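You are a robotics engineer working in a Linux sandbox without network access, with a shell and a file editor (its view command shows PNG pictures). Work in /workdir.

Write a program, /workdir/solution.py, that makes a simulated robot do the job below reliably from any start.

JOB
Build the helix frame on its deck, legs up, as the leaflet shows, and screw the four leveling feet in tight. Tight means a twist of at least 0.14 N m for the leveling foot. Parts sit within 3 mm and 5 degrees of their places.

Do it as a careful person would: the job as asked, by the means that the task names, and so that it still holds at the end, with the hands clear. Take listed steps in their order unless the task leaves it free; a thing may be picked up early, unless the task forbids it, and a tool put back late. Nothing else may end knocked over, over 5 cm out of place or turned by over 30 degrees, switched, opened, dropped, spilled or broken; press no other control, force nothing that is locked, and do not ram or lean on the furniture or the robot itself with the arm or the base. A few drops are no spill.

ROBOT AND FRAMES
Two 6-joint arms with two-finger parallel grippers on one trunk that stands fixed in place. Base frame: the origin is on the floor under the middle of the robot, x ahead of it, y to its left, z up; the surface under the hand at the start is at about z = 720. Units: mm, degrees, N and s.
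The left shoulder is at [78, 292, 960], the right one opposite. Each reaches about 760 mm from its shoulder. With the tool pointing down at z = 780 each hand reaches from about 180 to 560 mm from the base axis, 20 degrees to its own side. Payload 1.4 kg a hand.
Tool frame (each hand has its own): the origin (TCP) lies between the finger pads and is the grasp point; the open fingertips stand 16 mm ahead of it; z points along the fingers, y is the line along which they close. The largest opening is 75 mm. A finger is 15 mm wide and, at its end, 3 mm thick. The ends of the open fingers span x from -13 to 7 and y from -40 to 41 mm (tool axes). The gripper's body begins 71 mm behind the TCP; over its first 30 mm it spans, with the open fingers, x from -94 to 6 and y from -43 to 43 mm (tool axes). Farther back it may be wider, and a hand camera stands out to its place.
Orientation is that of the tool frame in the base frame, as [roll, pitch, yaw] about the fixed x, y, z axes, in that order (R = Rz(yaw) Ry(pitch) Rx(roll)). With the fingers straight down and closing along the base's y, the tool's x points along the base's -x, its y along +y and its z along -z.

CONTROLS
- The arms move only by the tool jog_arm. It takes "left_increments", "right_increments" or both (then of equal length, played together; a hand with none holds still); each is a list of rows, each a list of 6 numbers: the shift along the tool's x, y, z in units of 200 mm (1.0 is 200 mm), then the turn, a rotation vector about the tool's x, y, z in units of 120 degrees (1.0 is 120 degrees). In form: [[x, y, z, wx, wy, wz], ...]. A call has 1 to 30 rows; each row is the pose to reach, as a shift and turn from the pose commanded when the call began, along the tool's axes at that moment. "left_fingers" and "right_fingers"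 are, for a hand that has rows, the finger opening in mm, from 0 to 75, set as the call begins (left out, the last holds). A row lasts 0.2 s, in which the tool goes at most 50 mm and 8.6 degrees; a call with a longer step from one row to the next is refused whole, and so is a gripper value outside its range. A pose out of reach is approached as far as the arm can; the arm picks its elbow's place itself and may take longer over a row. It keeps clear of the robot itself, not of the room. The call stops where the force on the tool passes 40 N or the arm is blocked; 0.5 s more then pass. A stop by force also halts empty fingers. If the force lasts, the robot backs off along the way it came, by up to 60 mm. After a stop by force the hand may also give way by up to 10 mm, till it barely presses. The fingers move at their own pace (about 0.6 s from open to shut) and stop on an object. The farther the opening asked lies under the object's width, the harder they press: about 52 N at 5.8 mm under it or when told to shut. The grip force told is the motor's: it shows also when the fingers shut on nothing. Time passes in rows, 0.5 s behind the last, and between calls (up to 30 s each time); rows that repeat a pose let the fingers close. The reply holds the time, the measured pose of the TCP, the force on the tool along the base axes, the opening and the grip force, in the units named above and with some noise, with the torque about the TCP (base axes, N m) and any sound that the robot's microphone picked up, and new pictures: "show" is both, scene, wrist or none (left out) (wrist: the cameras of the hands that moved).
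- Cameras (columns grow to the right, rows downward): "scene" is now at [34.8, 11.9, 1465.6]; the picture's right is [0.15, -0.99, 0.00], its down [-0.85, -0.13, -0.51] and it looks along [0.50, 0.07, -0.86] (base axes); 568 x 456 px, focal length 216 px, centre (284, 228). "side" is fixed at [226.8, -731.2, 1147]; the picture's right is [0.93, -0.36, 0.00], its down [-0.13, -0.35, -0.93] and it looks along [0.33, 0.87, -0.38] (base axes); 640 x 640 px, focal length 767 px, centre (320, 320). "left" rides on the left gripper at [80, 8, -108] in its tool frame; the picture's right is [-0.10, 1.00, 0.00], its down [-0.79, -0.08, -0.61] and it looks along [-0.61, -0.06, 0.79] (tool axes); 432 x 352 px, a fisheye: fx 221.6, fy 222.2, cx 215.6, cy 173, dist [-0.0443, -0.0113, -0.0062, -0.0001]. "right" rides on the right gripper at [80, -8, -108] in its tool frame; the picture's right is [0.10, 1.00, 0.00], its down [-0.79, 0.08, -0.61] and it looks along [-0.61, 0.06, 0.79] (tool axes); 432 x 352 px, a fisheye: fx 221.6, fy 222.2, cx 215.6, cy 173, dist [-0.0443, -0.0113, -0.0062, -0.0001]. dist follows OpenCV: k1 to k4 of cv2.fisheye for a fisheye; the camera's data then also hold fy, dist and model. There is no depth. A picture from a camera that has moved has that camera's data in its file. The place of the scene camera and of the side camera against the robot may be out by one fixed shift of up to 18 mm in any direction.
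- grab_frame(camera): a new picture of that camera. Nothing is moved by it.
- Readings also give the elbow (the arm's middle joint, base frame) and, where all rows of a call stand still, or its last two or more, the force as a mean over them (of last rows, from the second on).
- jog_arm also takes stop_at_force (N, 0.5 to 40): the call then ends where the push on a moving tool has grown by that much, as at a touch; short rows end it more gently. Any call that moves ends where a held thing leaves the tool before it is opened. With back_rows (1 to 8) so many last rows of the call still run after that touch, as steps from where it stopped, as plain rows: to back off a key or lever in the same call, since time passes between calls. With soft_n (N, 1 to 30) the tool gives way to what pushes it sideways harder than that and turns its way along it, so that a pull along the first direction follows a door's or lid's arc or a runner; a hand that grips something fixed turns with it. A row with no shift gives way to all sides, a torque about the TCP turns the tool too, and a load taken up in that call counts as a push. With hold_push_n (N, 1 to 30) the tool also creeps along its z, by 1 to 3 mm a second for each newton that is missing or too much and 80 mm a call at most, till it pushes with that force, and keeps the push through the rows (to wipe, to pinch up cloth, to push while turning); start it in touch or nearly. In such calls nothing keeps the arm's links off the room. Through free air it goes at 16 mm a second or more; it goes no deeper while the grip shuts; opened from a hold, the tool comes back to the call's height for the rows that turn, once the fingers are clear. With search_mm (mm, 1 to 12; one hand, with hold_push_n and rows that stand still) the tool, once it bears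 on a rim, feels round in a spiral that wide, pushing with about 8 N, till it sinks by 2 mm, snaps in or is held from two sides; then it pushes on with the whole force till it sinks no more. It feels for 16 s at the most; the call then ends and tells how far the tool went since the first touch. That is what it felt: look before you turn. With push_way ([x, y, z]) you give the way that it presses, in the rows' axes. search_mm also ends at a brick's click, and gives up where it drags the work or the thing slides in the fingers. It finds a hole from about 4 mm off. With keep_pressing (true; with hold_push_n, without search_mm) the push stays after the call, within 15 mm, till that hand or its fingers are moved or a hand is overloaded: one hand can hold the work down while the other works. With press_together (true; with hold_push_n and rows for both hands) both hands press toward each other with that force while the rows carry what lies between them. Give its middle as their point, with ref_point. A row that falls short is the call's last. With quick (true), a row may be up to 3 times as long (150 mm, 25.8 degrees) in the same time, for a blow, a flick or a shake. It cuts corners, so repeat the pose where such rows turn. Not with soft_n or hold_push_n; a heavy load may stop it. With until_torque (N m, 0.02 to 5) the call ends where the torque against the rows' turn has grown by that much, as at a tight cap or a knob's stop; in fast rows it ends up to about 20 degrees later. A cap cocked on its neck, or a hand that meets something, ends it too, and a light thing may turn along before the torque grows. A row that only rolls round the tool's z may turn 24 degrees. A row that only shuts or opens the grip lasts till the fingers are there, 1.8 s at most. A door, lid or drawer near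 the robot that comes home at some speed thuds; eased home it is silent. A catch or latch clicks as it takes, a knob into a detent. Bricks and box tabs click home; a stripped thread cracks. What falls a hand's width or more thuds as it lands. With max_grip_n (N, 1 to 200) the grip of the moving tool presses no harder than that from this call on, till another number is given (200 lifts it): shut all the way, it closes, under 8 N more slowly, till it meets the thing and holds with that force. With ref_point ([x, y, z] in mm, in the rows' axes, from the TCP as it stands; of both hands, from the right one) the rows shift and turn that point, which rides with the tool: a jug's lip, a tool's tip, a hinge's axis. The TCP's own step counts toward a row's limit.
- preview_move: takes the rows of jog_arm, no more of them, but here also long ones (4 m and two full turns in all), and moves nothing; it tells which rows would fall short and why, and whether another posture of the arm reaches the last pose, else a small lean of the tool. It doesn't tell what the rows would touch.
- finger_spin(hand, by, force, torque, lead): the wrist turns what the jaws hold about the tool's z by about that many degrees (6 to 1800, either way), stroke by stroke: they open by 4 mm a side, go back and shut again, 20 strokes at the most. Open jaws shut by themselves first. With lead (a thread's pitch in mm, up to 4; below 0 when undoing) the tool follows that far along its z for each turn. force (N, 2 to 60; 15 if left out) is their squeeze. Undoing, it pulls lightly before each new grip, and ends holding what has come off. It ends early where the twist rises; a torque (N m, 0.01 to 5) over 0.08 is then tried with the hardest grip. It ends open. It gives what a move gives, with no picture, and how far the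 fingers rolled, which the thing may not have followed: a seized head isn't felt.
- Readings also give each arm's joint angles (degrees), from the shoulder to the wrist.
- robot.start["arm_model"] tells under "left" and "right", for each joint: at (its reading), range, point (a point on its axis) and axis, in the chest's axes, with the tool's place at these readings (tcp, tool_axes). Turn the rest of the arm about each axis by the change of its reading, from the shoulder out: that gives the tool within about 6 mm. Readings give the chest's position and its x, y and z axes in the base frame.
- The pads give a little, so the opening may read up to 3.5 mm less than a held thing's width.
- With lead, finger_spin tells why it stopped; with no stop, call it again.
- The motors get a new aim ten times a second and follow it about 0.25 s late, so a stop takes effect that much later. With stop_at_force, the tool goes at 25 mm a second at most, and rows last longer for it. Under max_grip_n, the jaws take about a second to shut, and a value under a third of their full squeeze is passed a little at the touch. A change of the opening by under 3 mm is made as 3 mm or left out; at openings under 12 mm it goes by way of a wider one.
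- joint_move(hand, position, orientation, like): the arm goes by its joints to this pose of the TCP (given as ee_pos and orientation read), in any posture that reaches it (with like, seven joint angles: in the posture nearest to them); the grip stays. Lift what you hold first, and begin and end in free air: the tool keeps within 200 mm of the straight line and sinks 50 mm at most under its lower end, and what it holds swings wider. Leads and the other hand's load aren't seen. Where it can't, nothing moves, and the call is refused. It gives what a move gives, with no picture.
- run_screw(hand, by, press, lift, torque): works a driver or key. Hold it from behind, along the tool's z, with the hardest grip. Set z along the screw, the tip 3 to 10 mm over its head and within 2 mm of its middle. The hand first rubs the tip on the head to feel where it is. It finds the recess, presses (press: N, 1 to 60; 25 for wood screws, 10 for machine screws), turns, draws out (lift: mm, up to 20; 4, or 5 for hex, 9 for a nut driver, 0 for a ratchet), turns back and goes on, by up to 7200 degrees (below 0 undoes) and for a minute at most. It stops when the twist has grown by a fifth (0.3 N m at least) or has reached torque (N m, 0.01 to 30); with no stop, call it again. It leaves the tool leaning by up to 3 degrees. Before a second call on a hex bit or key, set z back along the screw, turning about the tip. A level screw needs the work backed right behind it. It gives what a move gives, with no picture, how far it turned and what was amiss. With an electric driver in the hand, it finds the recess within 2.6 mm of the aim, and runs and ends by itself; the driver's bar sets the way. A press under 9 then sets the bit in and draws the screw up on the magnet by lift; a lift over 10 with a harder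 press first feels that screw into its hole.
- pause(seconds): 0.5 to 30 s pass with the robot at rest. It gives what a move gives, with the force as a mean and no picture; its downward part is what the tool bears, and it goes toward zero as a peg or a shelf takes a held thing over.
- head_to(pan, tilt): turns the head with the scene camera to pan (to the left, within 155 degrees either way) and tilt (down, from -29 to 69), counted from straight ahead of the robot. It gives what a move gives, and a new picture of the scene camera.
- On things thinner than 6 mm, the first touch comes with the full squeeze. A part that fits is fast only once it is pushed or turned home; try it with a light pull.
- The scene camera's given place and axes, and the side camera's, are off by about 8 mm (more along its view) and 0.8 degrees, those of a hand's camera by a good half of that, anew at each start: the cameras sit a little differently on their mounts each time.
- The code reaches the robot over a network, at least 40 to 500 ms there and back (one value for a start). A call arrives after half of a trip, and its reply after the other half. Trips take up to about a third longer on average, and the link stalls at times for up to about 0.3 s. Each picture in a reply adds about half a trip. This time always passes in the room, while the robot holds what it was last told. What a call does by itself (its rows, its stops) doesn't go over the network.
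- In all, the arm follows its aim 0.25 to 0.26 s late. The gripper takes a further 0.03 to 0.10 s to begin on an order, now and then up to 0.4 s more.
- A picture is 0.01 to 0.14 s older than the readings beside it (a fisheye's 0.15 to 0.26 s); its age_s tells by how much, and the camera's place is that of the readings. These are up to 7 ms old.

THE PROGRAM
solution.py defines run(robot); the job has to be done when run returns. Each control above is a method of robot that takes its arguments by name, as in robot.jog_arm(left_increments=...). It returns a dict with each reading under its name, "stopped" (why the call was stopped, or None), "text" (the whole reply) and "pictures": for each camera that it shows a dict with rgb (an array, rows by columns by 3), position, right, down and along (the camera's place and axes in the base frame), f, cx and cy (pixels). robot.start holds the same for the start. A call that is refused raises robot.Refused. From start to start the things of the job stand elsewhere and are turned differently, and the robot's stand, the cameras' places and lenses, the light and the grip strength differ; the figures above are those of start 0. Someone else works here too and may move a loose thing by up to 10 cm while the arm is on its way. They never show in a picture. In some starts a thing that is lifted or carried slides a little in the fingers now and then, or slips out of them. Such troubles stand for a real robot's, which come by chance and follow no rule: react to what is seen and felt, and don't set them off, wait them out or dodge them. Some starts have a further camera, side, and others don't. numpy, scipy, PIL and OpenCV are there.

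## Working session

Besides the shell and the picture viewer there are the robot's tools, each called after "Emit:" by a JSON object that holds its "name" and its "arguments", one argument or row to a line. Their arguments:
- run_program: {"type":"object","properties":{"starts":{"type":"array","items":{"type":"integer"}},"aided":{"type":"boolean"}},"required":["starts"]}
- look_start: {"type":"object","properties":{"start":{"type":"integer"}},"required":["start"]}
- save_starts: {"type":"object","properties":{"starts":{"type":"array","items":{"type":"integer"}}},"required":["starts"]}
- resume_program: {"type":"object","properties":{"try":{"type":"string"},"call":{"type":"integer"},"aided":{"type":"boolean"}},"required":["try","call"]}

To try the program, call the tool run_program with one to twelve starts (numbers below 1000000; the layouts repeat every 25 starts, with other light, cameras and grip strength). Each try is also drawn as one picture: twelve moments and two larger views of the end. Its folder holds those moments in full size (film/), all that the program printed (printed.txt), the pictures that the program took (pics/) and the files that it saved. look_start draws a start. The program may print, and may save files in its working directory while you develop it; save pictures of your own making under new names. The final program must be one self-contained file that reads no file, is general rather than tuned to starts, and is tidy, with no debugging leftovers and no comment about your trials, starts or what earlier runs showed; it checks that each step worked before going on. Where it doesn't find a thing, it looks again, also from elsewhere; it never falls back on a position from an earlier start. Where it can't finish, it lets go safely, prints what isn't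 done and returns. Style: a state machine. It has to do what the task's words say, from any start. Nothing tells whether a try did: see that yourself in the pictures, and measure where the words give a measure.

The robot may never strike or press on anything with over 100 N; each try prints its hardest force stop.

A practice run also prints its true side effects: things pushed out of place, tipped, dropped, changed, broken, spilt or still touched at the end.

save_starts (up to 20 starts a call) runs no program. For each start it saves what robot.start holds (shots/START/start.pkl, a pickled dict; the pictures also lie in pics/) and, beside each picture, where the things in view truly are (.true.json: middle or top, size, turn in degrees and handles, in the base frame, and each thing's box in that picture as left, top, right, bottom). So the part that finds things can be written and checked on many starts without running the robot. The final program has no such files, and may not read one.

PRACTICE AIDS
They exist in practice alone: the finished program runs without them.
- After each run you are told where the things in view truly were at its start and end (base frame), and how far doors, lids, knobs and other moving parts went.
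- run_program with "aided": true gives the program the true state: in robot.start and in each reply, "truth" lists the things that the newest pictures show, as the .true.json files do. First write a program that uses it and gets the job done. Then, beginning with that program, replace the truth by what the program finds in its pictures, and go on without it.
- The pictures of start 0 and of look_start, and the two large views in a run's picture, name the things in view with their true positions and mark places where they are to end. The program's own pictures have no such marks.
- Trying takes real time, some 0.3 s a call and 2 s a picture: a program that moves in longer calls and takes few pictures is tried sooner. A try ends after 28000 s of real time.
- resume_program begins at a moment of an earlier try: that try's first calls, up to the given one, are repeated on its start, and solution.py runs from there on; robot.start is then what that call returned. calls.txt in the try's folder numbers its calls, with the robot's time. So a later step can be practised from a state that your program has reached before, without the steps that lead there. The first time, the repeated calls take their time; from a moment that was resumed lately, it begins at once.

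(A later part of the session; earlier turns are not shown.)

```bash
cd /workdir/dev; ls -la . src; cat build.py devlib.py; cat src/10_geom.py src/20_shape.py src/25_parts.py
```

```text
.:
total 180
drwxr-xr-x 3 agent agent  4096 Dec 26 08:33 .
drwxr-xr-x 7 agent agent  4096 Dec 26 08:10 ..
-rw-r--r-- 1 agent agent   406 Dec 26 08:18 build.py
-rw-r--r-- 1 agent agent  1314 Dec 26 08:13 cam0.py
-rw-r--r-- 1 agent agent 86716 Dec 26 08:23 camdata.pkl
-rw-r--r-- 1 agent agent  1437 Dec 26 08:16 devlib.py
-rw-r--r-- 1 agent agent  1930 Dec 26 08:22 dims.py
-rw-r--r-- 1 agent agent  3051 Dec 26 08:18 exp1.py
-rw-r--r-- 1 agent agent  1315 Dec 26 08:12 kin.py
-rw-r--r-- 1 agent agent   818 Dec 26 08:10 kin0.py
-rw-r--r-- 1 agent agent   805 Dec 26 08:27 mounts.pkl
drwxr-xr-x 2 agent agent  4096 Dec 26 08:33 src
-rw-r--r-- 1 agent agent   870 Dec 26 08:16 t1.py
-rw-r--r-- 1 agent agent   572 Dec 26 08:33 t10.py
-rw-r--r-- 1 agent agent   746 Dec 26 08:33 t11.py
-rw-r--r-- 1 agent agent   379 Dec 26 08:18 t2.py
-rw-r--r-- 1 agent agent  1183 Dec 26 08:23 t3.py
-rw-r--r-- 1 agent agent  1607 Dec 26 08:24 t4.py
-rw-r--r-- 1 agent agent   568 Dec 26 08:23 t5.py
-rw-r--r-- 1 agent agent  1204 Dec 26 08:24 t6.py
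-rw-r--r-- 1 agent agent  1127 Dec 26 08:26 t7.py
-rw-r--r-- 1 agent agent  3796 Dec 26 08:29 t8.py
-rw-r--r-- 1 agent agent  1725 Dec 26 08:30 t9.py

src:
total 60
drwxr-xr-x 2 agent agent  4096 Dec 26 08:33 .
drwxr-xr-x 3 agent agent  4096 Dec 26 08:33 ..
-rw-r--r-- 1 agent agent  2115 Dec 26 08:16 10_geom.py
-rw-r--r-- 1 agent agent  3936 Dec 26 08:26 20_shape.py
-rw-r--r-- 1 agent agent  5239 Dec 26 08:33 25_parts.py
-rw-r--r-- 1 agent agent 12940 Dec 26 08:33 30_view.py
-rw-r--r-- 1 agent agent  3751 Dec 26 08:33 40_kin.py
-rw-r--r-- 1 agent agent  8892 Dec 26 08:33 50_world.py
-rw-r--r-- 1 agent agent  3519 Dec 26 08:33 55_survey.py
import sys,glob,os
skip=('90',) if len(sys.argv)>1 and not os.environ.get('MAIN') else ()
parts=[open(f).read().strip('\n') for f in sorted(glob.glob('/workdir/dev/src/*.py')) if os.path.basename(f)[:2] not in skip]
parts+=[open(f).read().strip('\n') for f in sys.argv[1:]]
open('/workdir/solution.py','w').write('\n\n\n'.join(parts)+'\n')
compile(open('/workdir/solution.py').read(),'solution.py','exec')
import glob, json, pickle, os, sys
def source(skip=()):
    return '\n\n'.join(open(f).read() for f in sorted(glob.glob('/workdir/dev/src/*.py')) if os.path.basename(f)[:2] not in skip)
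for _f in sorted(glob.glob('/workdir/dev/src/*.py')):
    exec(compile(open(_f).read(),_f,'exec'))
np.set_printoptions(precision=2,suppress=True,linewidth=170)
def loadpic(base):
    p=json.load(open(base+'.json')); p['rgb']=cv2.imread(base+'.png')[:,:,::-1].copy(); return p
def things(s):
    seen={}
    for f in sorted(glob.glob(f'/workdir/shots/{s}/pics/*.true.json')):
        for t in json.load(open(f))['things']: seen[(t['name'],tuple(t['centre']))]=t
    return list(seen.values())
def overlay(fit,v=0,sc=2):
    view=fit.views[v]
    im=cv2.resize(view.rgb[:,:,::-1],None,fx=sc,fy=sc,interpolation=cv2.INTER_CUBIC).copy()
    scene=fit.layout(fit.x)
    for k,t in fit.traces:
        if k!=v: continue
        uv=view.project(carry(scene[v][t.index][1],t.points))
        for p,g in zip(uv,t.good):
            c=np.rint((p+0.5)*sc-0.5).astype(int)
            cv2.circle(im,(int(c[0]),int(c[1])),1,(0,200,0) if g else (255,0,255),-1)
    return im
def sheet(ims,cols,path='/tmp/a.png'):
    h=max(i.shape[0] for i in ims);w=max(i.shape[1] for i in ims)
    out=np.zeros((h*(-(-len(ims)//cols)),w*cols,3),np.uint8)
    for k,i in enumerate(ims): out[k//cols*h:k//cols*h+i.shape[0],k%cols*w:k%cols*w+i.shape[1]]=i
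    cv2.imwrite(path,out)
import itertools
import math

import cv2
import numpy as np
from scipy import ndimage

# ---------------------------------------------------------------- geometry

EX, EY, EZ = np.eye(3)


def rot(vector):
    """Rotation matrix of a rotation vector given in degrees."""
    return cv2.Rodrigues(np.radians(np.asarray(vector, float)))[0]


def rotvec(matrix):
    """Rotation vector, in degrees, of a rotation matrix."""
    m = matrix
    v = np.array([m[2, 1] - m[1, 2], m[0, 2] - m[2, 0], m[1, 0] - m[0, 1]]) / 2
    sine, cosine = norm(v), (np.trace(m) - 1) / 2
    if sine < 1e-6:
        return np.degrees(v if cosine > 0 else cv2.Rodrigues(np.ascontiguousarray(m))[0].ravel())
    return v / sine * math.degrees(math.atan2(sine, cosine))


def norm(v):
    return math.sqrt(float(np.dot(v, v)))


def unit(v):
    return np.asarray(v, float) / (norm(v) + 1e-12)


def rigid(matrix=None, place=(0, 0, 0)):
    pose = np.eye(4)
    if matrix is not None:
        pose[:3, :3] = matrix
    pose[:3, 3] = place
    return pose


def shift(x=0.0, y=0.0, z=0.0):
    return rigid(None, (x, y, z))


def turn(x=0.0, y=0.0, z=0.0):
    return rigid(rot((x, y, z)))


def planar(x, y, z, yaw):
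    return rigid(rot((0, 0, yaw)), (x, y, z))


def twist(six):
    return rigid(rot(six[3:6]), six[:3])


def inv(pose):
    return rigid(pose[:3, :3].T, -pose[:3, :3].T @ pose[:3, 3])


def carry(pose, points):
    return np.asarray(points, float) @ pose[:3, :3].T + pose[:3, 3]


def gap(start, goal):
    """Shift and turn from one pose to another, along the axes that both are given in."""
    return np.r_[goal[:3, 3] - start[:3, 3], rotvec(goal[:3, :3] @ start[:3, :3].T)]


def nudge(pose, six):
    """The pose shifted, and turned about its own origin, along the outer axes."""
    return rigid(rot(six[3:6]) @ pose[:3, :3], pose[:3, 3] + six[:3])


def yaw_of(pose):
    return math.degrees(math.atan2(pose[1, 0], pose[0, 0]))


def wrap(angle, period=360.0):
    return (angle + period / 2) % period - period / 2


def square_up(matrix):
    u, _, vt = np.linalg.svd(np.asarray(matrix, float))
    return u @ vt
# ---------------------------------------------------------------- shapes

ORANGE = (0.8, 0.0, -0.6)  # colour directions in which a top face stands out
LIGHT = (0.45, 0.8, 0.4)


def box(x, y, z):
    return [[min(x), min(y), min(z)], [max(x), max(y), max(z)]]


def span(middle, size):
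    return middle - size / 2, middle + size / 2


def within(points, boxes, margin=0.0):
    if not len(boxes):
        return np.zeros(len(points), bool)
    p = points[:, None]
    return ((p > boxes[:, 0] - margin) & (p < boxes[:, 1] + margin)).all(2).any(1)


class Shape:
    """A body made of boxes less holes, with points spread along its outer edges."""

    black = False

    def __init__(self, boxes, holes=(), step=4.0, tint=LIGHT, keep=None):
        self.boxes = np.array(boxes, float).reshape(-1, 2, 3)
        self.holes = np.array(holes, float).reshape(-1, 2, 3)
        found = [np.zeros((0, 12))]
        for low, high in [*self.boxes, *self.holes]:
            for axis in range(3):
                found += self._edges_along(low, high, axis, step)
        rows = np.unique(np.vstack(found).round(3), axis=0)
        if keep is not None:
            rows = rows[keep(rows[:, :3], rows[:, 3:6], rows[:, 6:9])]
        self.points, self.along, self.face, self.flank = (rows[:, i:i + 3] for i in (0, 3, 6, 9))
        self.tint = np.array(tint(self.points) if callable(tint) else [tint] * len(rows), float)
        self.signed = self.face[:, 2] > 0.5

    def solid(self, points):
        return within(points, self.boxes) & ~within(points, self.holes)

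    def _edges_along(self, low, high, axis, step):
        """Rows of point, direction and the normals of both faces; a top face comes first."""
        a, b = [i for i in (2, 1, 0) if i != axis]
        eye = np.eye(3)
        length = high[axis] - low[axis]
        count = max(1, round(length / step))
        signs = list(itertools.product((1, -1), repeat=2))
        out = []
        for at_a, at_b in itertools.product((low[a], high[a]), (low[b], high[b])):
            p = np.zeros((count, 3))
            p[:, axis] = low[axis] + (np.arange(count) + 0.5) * length / count
            p[:, a], p[:, b] = at_a, at_b
            filled = np.array([self.solid(p + 0.05 * (i * eye[a] + j * eye[b])) for i, j in signs])
            for (i, j), here in zip(signs, filled):
                q = p[here & (filled.sum(0) == 1)]
                out.append(np.hstack([q, np.tile([*eye[axis], *(-i * eye[a]), *(-j * eye[b])], (len(q), 1))]))
        return out

    def hides(self, eye, points):
        """Which points lie behind this body as seen from eye, all in its own frame."""
        ray = points - eye
        reach = np.linalg.norm(ray, axis=1)
        ray = ray / reach[:, None]
        ray[abs(ray) < 1e-9] = 1e-9

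        def crossing(boxes, grow):
            t0 = (boxes[:, 0] - grow - eye) / ray[:, None]
            t1 = (boxes[:, 1] + grow - eye) / ray[:, None]
            return np.minimum(t0, t1).max(2), np.maximum(t0, t1).min(2)

        enter, leave = crossing(self.boxes, -0.1)
        leave = np.minimum(leave, reach[:, None] - 0.5)
        hit = (enter < leave) & (leave > 0)
        if len(self.holes):
            h_in, h_out = crossing(self.holes, 0.1)
            hit &= ~((h_in[:, None] <= enter[..., None]) & (h_out[:, None] >= leave[..., None])).any(2)
        return hit.any(1)


class Outline:
    """Edge points given one by one: each on the rim of a face, with the flank pointing off it."""

    def __init__(self, points, along, face, flank, tint, black=False):
        self.points = np.asarray(points, float)
        self.along, self.face, self.flank, self.tint = (
            np.broadcast_to(np.asarray(a, float), self.points.shape) for a in (along, face, flank, tint))
        self.signed = np.ones(len(self.points), bool)
        self.black = black

    @staticmethod
    def hides(eye, points):
        return np.zeros(len(points), bool)
# ---------------------------------------------------------------- the parts of the kit

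TABLE = 720.0
DECK_TOP = 9.0
FRAME_TOP = DECK_TOP + 40
LONG_ROWS, CROSS_ROWS = (-105.0, 0.0, 105.0), (-135.0, 0.0, 135.0)
POCKETS = [(x, y) for x in (-118.0, 118.0) for y in (-88.0, 88.0)]
LEG_HEIGHT, LEG_WIDTH = 100.0, 24.0
JOIST_WIDTH = 9.0
RACK_FLOOR = 6.0


def top_edges(points, along, face):
    return face[:, 2] > 0.5


def make_deck():
    boxes = [box(span(0, 330), span(0, 270), (0, DECK_TOP))]
    for i, j in itertools.product((1, -1), repeat=2):
        boxes += [box((i * 96.5, i * 105.5), (j * 66.5, j * 99), (DECK_TOP, 41)),
                  box((i * 105.5, i * 129), (j * 66.5, j * 75.5), (DECK_TOP, 41))]
    slots = [box(span(x, 30.4), span(y, 9.3), (-1, DECK_TOP + 0.01)) for x in (-60, 60) for y in LONG_ROWS]
    return Shape(boxes, slots, 3.0, lambda p: np.where(p[:, 2:] < 20, ORANGE, (0, 0.6, 0.8)), top_edges)


def make_joist(long, keep):
    """A joist along x, with the origin in the middle of its top."""
    thick = span(0, JOIST_WIDTH)
    if long:
        boxes = [box(span(0, 320), thick, (-40, 0))] + [box(span(x, 30), thick, (-47, -40)) for x in (-60, 60)]
        notches = [box(span(x, 9.6), (-6, 6), (-20, 1)) for x in CROSS_ROWS]
    else:
        boxes = [box(span(0, 260), thick, (-40, 0))]
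        notches = [box(span(x, 9.6), (-6, 6), (-41, -20)) for x in LONG_ROWS]
    return Shape(boxes, notches, 3.0, keep=keep)


def upper_edges(points, along, face):
    return points[:, 2] > -0.1


DECK = make_deck()
JOISTS = {"long": make_joist(True, upper_edges), "cross": make_joist(False, upper_edges)}
LEG = Shape([box(span(0, LEG_WIDTH), span(0, LEG_WIDTH), (-LEG_HEIGHT, 0))], step=2.5,
            keep=lambda p, along, face: p[:, 2] > -80)
JOIST_RACK = Shape([box(span(0, 340), span(0, 250), (0, RACK_FLOOR))], step=5.0, tint=ORANGE, keep=top_edges)
LEG_RACK = Shape([box(span(0, 280), span(0, 200), (0, RACK_FLOOR)),
                  box(span(0, 260), span(-50, 50), (RACK_FLOOR, 22)),
                  box(span(0, 260), span(50, 24), (RACK_FLOOR, 22))],
                 step=4.0, tint=lambda p: np.where(p[:, 2:] < 10, ORANGE, LIGHT), keep=top_edges)
JOIST_BERTHS = [("long" if i < 3 else "cross", shift(0, 42 * i - 105, 55)) for i in range(6)]
LEG_BERTHS = [shift(x, -50, RACK_FLOOR + LEG_HEIGHT) for x in (-105, -35, 35, 105)]

# ---------------------------------------------------------------- the gripper

FINGER_Z = [-52, -45, -30, -15, -10, -5, 5, 14]
FINGER_THICKNESS = [23.85, 21.3, 15.0, 8.65, 7.0, 6.2, 4.4, 2.75]
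FINGER_FRONT = 6.5


def make_finger(side):
    """What the hand's camera sees of a finger's outline, with the pad at y = 0."""
    z = np.arange(13.5, -52, -1.5)
    outer = np.c_[z * 0 + FINGER_FRONT, side * np.interp(z, FINGER_Z, FINGER_THICKNESS), z]
    back = np.linspace((-12.7, 0, 6), (-27.8, 0, -16), 22)
    tip = np.linspace((FINGER_FRONT, side * 0.6, 14.6), (FINGER_FRONT, side * 1.4, 14.6), 3)
    lines = [(outer, EX, side * EY), (back, -side * EY, (-0.82, 0, 0.57)), (tip, EX, EZ)]
    along = np.vstack([np.gradient(line, axis=0) for line, _, _ in lines])
    face, flank = (np.vstack([np.tile(entry[i], (len(entry[0]), 1)) for entry in lines]) for i in (1, 2))
    along /= np.linalg.norm(along, axis=1)[:, None]
    return Outline(np.vstack([outer, back, tip]), along, face, flank, (-0.7, -0.55, -0.4), black=True)


FINGERS = {side: make_finger(side) for side in (1, -1)}


def make_hand_points():
    """Points on the surface of one finger (pad at y = 0, outer side toward +y) and of the body."""
    z = np.array([16, 12, 7, 2, -4, -10, -17, -24, -31, -38, -44, -50, -60, -70])
    back = np.interp(z, [-70, -60, -48, -42, -30, -16, 6, 16], [-55, -102, -102, -80, -55, -33, -15, -8])
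    thick = np.interp(z, FINGER_Z, FINGER_THICKNESS)
    finger = [(x, y, h) for h, b, t in zip(z, back, thick)
              for x in np.linspace(7, b, 2 + int((7 - b) / 10)) for y in np.linspace(0, t, 2 + int(t / 10))]
    body = [(x, y, h) for x in np.linspace(-94, 6, 6) for y in np.linspace(-46, 46, 6) for h in (-71, -100)]
    camera = [(x, y, h) for x in (72, 90, 108) for y in (-24, 0, 24) for h in (-98, -132)]
    stalk = [(x, 0, -116) for x in (10, 30, 50)]
    wrist = [(-44 + 32 * math.cos(a), 32 * math.sin(a), h) for a in np.arange(8) * math.pi / 4
             for h in (-125, -155, -190)]
    return np.array(finger, float), np.array(body + camera + stalk + wrist, float)


FINGER_POINTS, BODY_POINTS = make_hand_points()


def hand_points(opening):
    finger = FINGER_POINTS + (0, opening / 2, 0)
    return np.vstack([finger, finger * (1, -1, 1), BODY_POINTS])


def mask_hand(view, tool, opening):
    """Takes the hand that carries the camera out of the usable part of its picture."""
    mask = np.zeros(view.usable.shape, np.uint8)
    finger = FINGER_POINTS + (0, opening / 2, 0)
    body = np.array([(x, y, z) for x in (8, -94) for y in np.linspace(-52, 52, 5) for z in (-64, -150)])
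    for points in (finger, finger * (1, -1, 1), body):
        pixels = view.pixels(carry(tool, points))
        cv2.fillConvexPoly(mask, cv2.convexHull(np.rint(pixels).astype(np.int32)), 1)
    view.usable &= cv2.dilate(mask, np.ones((5, 5), np.uint8)) == 0
```

```bash
cd /workdir/dev; cat src/30_view.py src/40_kin.py
```

```text
# ---------------------------------------------------------------- pictures

class View:
    """One picture with its lens and the camera pose that came with it."""

    def __init__(self, picture):
        self.rgb = np.asarray(picture["rgb"])
        self.image = cv2.GaussianBlur(self.rgb.astype(np.float32), (0, 0), 0.6)
        self.focal = np.array([picture["f"], picture.get("fy", picture["f"])], float)
        self.centre = np.array([picture["cx"], picture["cy"]], float)
        self.dist = picture.get("dist")
        axes = np.array([picture["right"], picture["down"], picture["along"]], float).T
        self.given = rigid(square_up(axes), picture["position"])
        self.pose = self.given
        self.inside = np.zeros(self.rgb.shape[:2], bool)
        self.inside[3:-3, 3:-3] = True
        if self.dist is not None:
            rows, columns = np.indices(self.inside.shape)
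            self.inside &= np.hypot(columns - self.centre[0], rows - self.centre[1]) < 0.95 * self.focal[0]
        self.usable = self.inside & ~self._robot()

    def _robot(self):
        """The robot's large black parts, and the black corners of a fisheye picture."""
        top = self.image.max(2)
        chroma = top - self.image.min(2)
        white = np.percentile(top, 90)
        dark = ((top < 0.42 * white) & (chroma < 0.3 * top + 4)).astype(np.uint8)
        dark = cv2.morphologyEx(dark, cv2.MORPH_OPEN, np.ones((2, 2), np.uint8))
        _, labels, stats, _ = cv2.connectedComponentsWithStats(dark)
        large = stats[:, cv2.CC_STAT_AREA] > 2500
        large[0] = False
        return cv2.dilate(large[labels].astype(np.uint8), np.ones((7, 7), np.uint8)) > 0

    def _bend(self, angle):
        t = angle * angle
        k = self.dist
        return angle * (1 + t * (k[0] + t * (k[1] + t * (k[2] + t * k[3]))))

    def project(self, points):
        """Pixels of points given in the camera's frame."""
        xy, z = points[..., :2], points[..., 2:]
        if self.dist is None:
            return xy / np.maximum(z, 1.0) * self.focal + self.centre
        radius = np.linalg.norm(xy, axis=-1, keepdims=True) + 1e-9
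        angle = np.arctan2(radius, z)
        bent = self._bend(np.minimum(angle, 1.3)) + np.maximum(angle - 1.3, 0)
        return xy * bent / radius * self.focal + self.centre

    def rays(self, pixels):
        """Unit directions of pixels, in the camera's frame."""
        xy = (np.asarray(pixels, float) - self.centre) / self.focal
        radius = np.linalg.norm(xy, axis=-1, keepdims=True) + 1e-9
        angle = np.arctan(radius)
        if self.dist is not None:
            grid = np.linspace(0, 1.3, 400)
            angle = np.interp(radius, self._bend(grid), grid)
        return np.concatenate([xy / radius * np.sin(angle), np.cos(angle)], -1)

    def pixels(self, points):
        """Pixels of points given in the base frame."""
        return self.project(carry(inv(self.pose), points))

    def on_level(self, pixels, z):
        """Where the rays of these pixels meet the level z."""
        ray = self.rays(pixels) @ self.pose[:3, :3].T
        eye = self.pose[:3, 3]
        return eye + ray * (z - eye[2]) / np.minimum(ray[..., 2:], -1e-3)

    def sample(self, pixels, image=None):
        image = self.image if image is None else image
        flat = np.asarray(pixels, np.float32).reshape(-1, 2)
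        padded = np.zeros((-(-max(len(flat), 1) // 512) * 512, 2), np.float32)
        padded[:len(flat)] = flat
        out = cv2.remap(image, padded.reshape(-1, 512, 2), None, cv2.INTER_LINEAR, borderMode=cv2.BORDER_REPLICATE)
        return out.reshape(-1, *image.shape[2:])[:len(flat)].reshape(*np.shape(pixels)[:-1], *image.shape[2:])

    def clear(self, pixels, mask=None):
        mask = self.usable if mask is None else mask
        p = np.rint(pixels).astype(int)
        inside = (p >= 0).all(-1) & (p[..., 0] < mask.shape[1]) & (p[..., 1] < mask.shape[0])
        return inside & mask[p[..., 1].clip(0, mask.shape[0] - 1), p[..., 0].clip(0, mask.shape[1] - 1)]


# ---------------------------------------------------------------- fitting shapes to edges

class Trace:
    """The edge points of one shape that a view shows, and where the picture has them."""

    def __init__(self, view, bodies, index):
        shape, pose = bodies[index][:2]
        self.view, self.index, self.pose = view, index, pose
        self.weight = bodies[index][2]
        eye = inv(pose)[:3, 3]
        sight = eye - shape.points
        sight /= np.linalg.norm(sight, axis=1)[:, None]
        face, flank = (sight * shape.face).sum(1), (sight * shape.flank).sum(1)
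        pixels = view.project(carry(pose, shape.points))
        self.mask = view.inside if shape.black else view.usable
        pick = np.flatnonzero(((face > 0.1) | (flank > 0.1)) & view.clear(pixels, self.mask))
        for other, other_pose, _ in bodies:
            if len(pick) and not shape.black:
                into = inv(other_pose) @ pose
                pick = pick[~other.hides(carry(into, eye), carry(into, shape.points[pick]))]
        points = shape.points[pick]
        tangent = view.project(carry(pose, points + shape.along[pick])) - pixels[pick]
        scale = np.linalg.norm(tangent, axis=1) + 1e-9
        tangent /= scale[:, None]
        normal = tangent[:, ::-1] * (1, -1)
        outward = ((view.project(carry(pose, points + shape.flank[pick])) - pixels[pick]) * normal).sum(1)
        self.normal = normal * np.where(outward < 0, -1, 1)[:, None]
        self.tangent, self.points, self.pick, self.shape = tangent, points, pick, shape
        self.signed = shape.signed[pick] & ((face[pick] > 0.1) | shape.black)
        self.tint = shape.tint[pick]
        self.trust = np.where(self.signed, 1.0, 0.5) * np.clip(scale / 0.7, 0.15, 1.0)
        self.start = pixels[pick]

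    def scan(self, reach):
        """Edge strength along each point's normal, in steps of half a pixel."""
        steps = np.arange(-2 * reach - 2, 2 * reach + 3) / 2
        line = self.start[:, None] + steps[:, None] * self.normal[:, None]
        profile = sum(self.view.sample(line + side * self.tangent[:, None]) for side in (-1.2, 0, 1.2)) / 3
        drop = (profile[:, :-2] - profile[:, 2:]) / (profile[:, 1:-1].mean(2, keepdims=True) + 25)
        raw = profile[:, :-2] - profile[:, 2:]
        signed = self.signed[:, None]
        self.sharp = np.where(signed, (raw * self.tint[:, None]).sum(2), np.linalg.norm(raw, axis=2))
        self.strength = np.where(signed, (drop * self.tint[:, None]).sum(2), np.linalg.norm(drop, axis=2))
        self.strength = np.maximum(self.strength, 0) * self.view.clear(line[:, 1:-1], self.mask)
        self.steps = steps[1:-1]

    def match(self, reach):
        """Picks the likeliest edge within reach pixels of each point."""
        self.scan(reach)
        s = self.sharp
        peak = (s[:, 1:-1] >= s[:, :-2]) & (s[:, 1:-1] > s[:, 2:])
        strength = np.minimum(self.strength[:, 1:-1], 0.25) * peak
        best = (strength * np.exp(-0.5 * (self.steps[1:-1] / (0.7 * reach)) ** 2)).argmax(1)
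        rows = np.arange(len(s))
        a, b, c = (s[rows, best + i] for i in range(3))
        self.offset = self.steps[best + 1] + 0.25 * (a - c) / np.minimum(a - 2 * b + c, -1e-6)
        self.quality = np.clip((strength[rows, best] - 0.025) / 0.1, 0, 1)
        self.offset[self.quality == 0] = 0

    def sensitivity(self):
        """Pixels that each point moves along its normal as the shape shifts and turns (mm, degrees)."""
        seen = carry(self.pose, self.points)
        slope = np.array([((self.view.project(seen + 0.01 * axis) - self.start) * self.normal).sum(1) / 0.01
                          for axis in np.eye(3)]).T
        return np.hstack([slope, np.radians(np.cross(seen - self.pose[:3, 3], slope))])


class Fit:
    """Fits parameters so that shapes lie on the edges that one or more views show.

    layout(x) gives, for each view, a list of (shape, pose in the camera's frame, weight); a
    shape of weight 0 only hides others. sigma is how far each parameter is likely to be from 0.
    """

    def __init__(self, views, layout, sigma, start=None):
        self.views, self.layout = views, layout
        self.sigma = np.array(sigma, float)
        self.x = np.zeros(len(sigma)) if start is None else np.array(start, float)
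        self.motions = None

    def _trace(self):
        self.traces = [(v, Trace(view, bodies, i))
                       for v, (view, bodies) in enumerate(zip(self.views, self.layout(self.x)))
                       for i, body in enumerate(bodies) if body[2] > 0]

    def _jacobian(self):
        if self.motions is None:
            scenes = [self.layout(self.x + step) for step in np.eye(len(self.x)) * 0.01]
            self.motions = [np.array([gap(t.pose, scene[v][t.index][1]) for scene in scenes]).T / 0.01
                            for v, t in self.traces]
        return np.vstack([t.sensitivity() @ motion for (_, t), motion in zip(self.traces, self.motions)])

    def _joined(self, name):
        return np.concatenate([getattr(t, name) for _, t in self.traces])

    def refine(self, reaches=(6, 4, 3, 2, 2)):
        self.motions = None
        for reach in reaches:
            self._trace()
            for _, trace in self.traces:
                trace.match(reach)
            jacobian, offset = self._jacobian(), self._joined("offset")
            base = np.concatenate([t.quality * t.trust * t.weight for _, t in self.traces])
            step = np.zeros(len(self.x))
            for width in np.geomspace(0.6 * reach, 0.22 * reach, 5):
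                weight = base / (1 + ((offset - jacobian @ step) / width) ** 2) ** 2
                self.normal = jacobian.T @ (jacobian * weight[:, None]) + np.diag(self.sigma ** -2)
                step = np.linalg.solve(self.normal, jacobian.T @ (weight * offset) - self.x / self.sigma ** 2)
            self.x = self.x + step
            rest = np.split(offset - jacobian @ step, np.cumsum([len(t.points) for _, t in self.traces])[:-1])
            for (_, trace), residual in zip(self.traces, rest):
                trace.residual = residual
                trace.good = (abs(residual) < 0.8) & (trace.quality > 0.15)
        self.spread = np.sqrt(np.diag(np.linalg.inv(self.normal)))
        return self

    def support(self, index=None, view=None):
        """The share of the visible edge that was found where it should be, and its amount."""
        chosen = [t for v, t in self.traces if index in (None, t.index) and view in (None, v)]
        found = sum((t.trust * t.good).sum() for t in chosen)
        return found / (sum(t.trust.sum() for t in chosen) + 1e-6), found

    def search(self, scale=1.0, reach=24, seeds=3, draws=1500):
        """Looks for the best fit within about scale times sigma of the present parameters."""
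        self._trace()
        for _, trace in self.traces:
            trace.scan(reach)
        trust = np.concatenate([t.trust * t.weight for _, t in self.traces]).astype(np.float32)
        if len(trust) < 10:
            return self.refine((2,))
        strength = np.minimum(self._joined("strength"), 0.15)
        jacobian = (2 * self._jacobian()).astype(np.float32)
        rng = np.random.default_rng(0)
        few = rng.permutation(len(trust))[:400]
        strength, jacobian, trust = strength[few], jacobian[few], trust[few]
        rows, middle = np.arange(len(few))[:, None], strength.shape[1] // 2
        sigma = self.sigma * scale

        def scores(steps, blur):
            table = ndimage.gaussian_filter1d(ndimage.maximum_filter1d(strength, int(blur) + 1), blur, mode="constant")
            table[:, [0, -1]] = 0
            at = np.rint(jacobian @ steps.T.astype(np.float32) + middle).astype(int).clip(0, 2 * middle)
            return trust @ table[rows, at] / trust.sum() - 0.0005 * ((steps / sigma) ** 2).sum(1)

        steps = rng.normal(size=(draws, len(sigma))) * sigma
        steps[0] = 0
        for blur in (6.0, 4.0, 3.0, 2.0):
            steps = steps[np.argsort(-scores(steps, blur))[:draws // 25]]
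            shape = np.linalg.inv(jacobian.T @ jacobian / (len(few) * blur ** 2) + np.diag(sigma ** -2.0))
            jitter = rng.normal(size=(len(steps) * 24, len(sigma))) @ np.linalg.cholesky(shape).T * 0.6
            steps = np.vstack([steps, np.repeat(steps, 24, axis=0) + jitter])
        starts = []
        for step in steps[np.argsort(-scores(steps, 2.0))]:
            if all(np.std(jacobian @ (step - other)) > 5 for other in starts):
                starts.append(step)
            if len(starts) == seeds:
                break
        origin, results = self.x, []
        for step in starts:
            self.x = origin + step
            share, amount = self.refine((5, 3, 2)).support()
            results.append((share * amount ** 0.5, self.x))
        self.x = max(results, key=lambda result: result[0])[1]
        return self.refine((3, 2, 2))
# ---------------------------------------------------------------- arm kinematics

JOINTS = [0, 1, 3, 4, 5, 6]  # of the seven readings, those that belong to real joints


class Chain:
    """Kinematics of one arm: a turning base, three hinges in one plane and a two-axis wrist."""

    def __init__(self, model, chest):
        self.at = np.array(model["at"])[JOINTS]
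        self.axes = np.array([unit(model["axis"][i]) for i in JOINTS])
        self.points = np.array(model["point"])[JOINTS] + chest
        self.limits = np.array(model["range"])[JOINTS]
        self.home = rigid(square_up(np.array(model["tool_axes"]).T), np.array(model["tcp"]) + chest)
        self.sign = round(self.axes[0, 2])
        tool, points, _ = self.links([0, 0, 90, 0, 90, 0])
        self.base = np.array([*points[0, :2], points[1, 2]])
        self.shoulder = points[1, 0] - points[0, 0]
        self.upper = points[2, 2] - points[1, 2]
        fore = points[3] - points[2]
        self.fore, self.crook = norm(fore), math.degrees(math.atan2(fore[2], fore[0]))
        self.wrist = points[4, 0] - points[3, 0]
        self.centre = carry(inv(tool), [points[4, 0], points[3, 1], points[3, 2]])

    def links(self, angles):
        """The tool's pose, and a point and the axis of each joint."""
        pose, points, axes = np.eye(4), [], []
        for point, axis, angle in zip(self.points, self.axes, np.asarray(angles) - self.at):
            points.append(carry(pose, point))
            axes.append(pose[:3, :3] @ axis)
            matrix = rot(axis * angle)
            pose = pose @ rigid(matrix, point - matrix @ point)
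        return pose @ self.home, np.array(points), np.array(axes)

    def pose(self, angles):
        return self.links(angles)[0]

    def jacobian(self, angles):
        tool, points, axes = self.links(angles)
        return np.vstack([np.radians(np.cross(axes, tool[:3, 3] - points)).T, axes.T])

    def weight(self, angles):
        """Roughly the torque, in N m, that the arm's own weight puts on each joint."""
        tool, points, axes = self.links(angles)
        centres = np.array([points[0], (points[1] + points[2]) / 2, (points[2] + points[3]) / 2,
                            (points[3] + points[4]) / 2, points[5], carry(tool, (-44, 0, -85))])
        mass = np.triu(np.tile([0, 1.5, 1.0, 0.45, 0.4, 0.6], (6, 1)))
        lever = mass @ centres - mass.sum(1)[:, None] * points
        return 9.81e-3 * (lever[:, 0] * axes[:, 1] - lever[:, 1] * axes[:, 0])

    def solve(self, pose):
        """Joint angles for a tool pose, and the room left to the nearest limit (below 0: none)."""
        x, y, z = carry(pose, self.centre) - self.base
        swing = math.atan2(y, x)
        c, s = math.cos(swing), math.sin(swing)
        m = np.array([[c, s, 0], [-s, c, 0], [0, 0, 1]]) @ pose[:3, :3]
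        dip = math.atan2(-m[2, 2], m[0, 2])
        side = math.asin(max(-1.0, min(1.0, m[1, 2])))
        roll = math.atan2(m[1, 0], m[1, 1])
        out = math.hypot(x, y) - self.shoulder - self.wrist * math.cos(dip)
        up = z + self.wrist * math.sin(dip)
        stretch = math.hypot(out, up)
        spare = self.upper + self.fore - stretch
        cosine = (stretch ** 2 - self.upper ** 2 - self.fore ** 2) / (2 * self.upper * self.fore)
        bend = math.acos(max(-1.0, min(1.0, cosine)))
        lean = math.atan2(out, up) - math.atan2(self.fore * math.sin(bend), self.upper + self.fore * math.cos(bend))
        angles = np.degrees([self.sign * swing, lean, bend, dip - lean - bend, -self.sign * side, self.sign * roll])
        angles += (0, 0, self.crook, 90 - self.crook, 90, 0)
        room = min((angles - self.limits[:, 0]).min(), (self.limits[:, 1] - angles).min(), spare / 2)
        return angles, room
```

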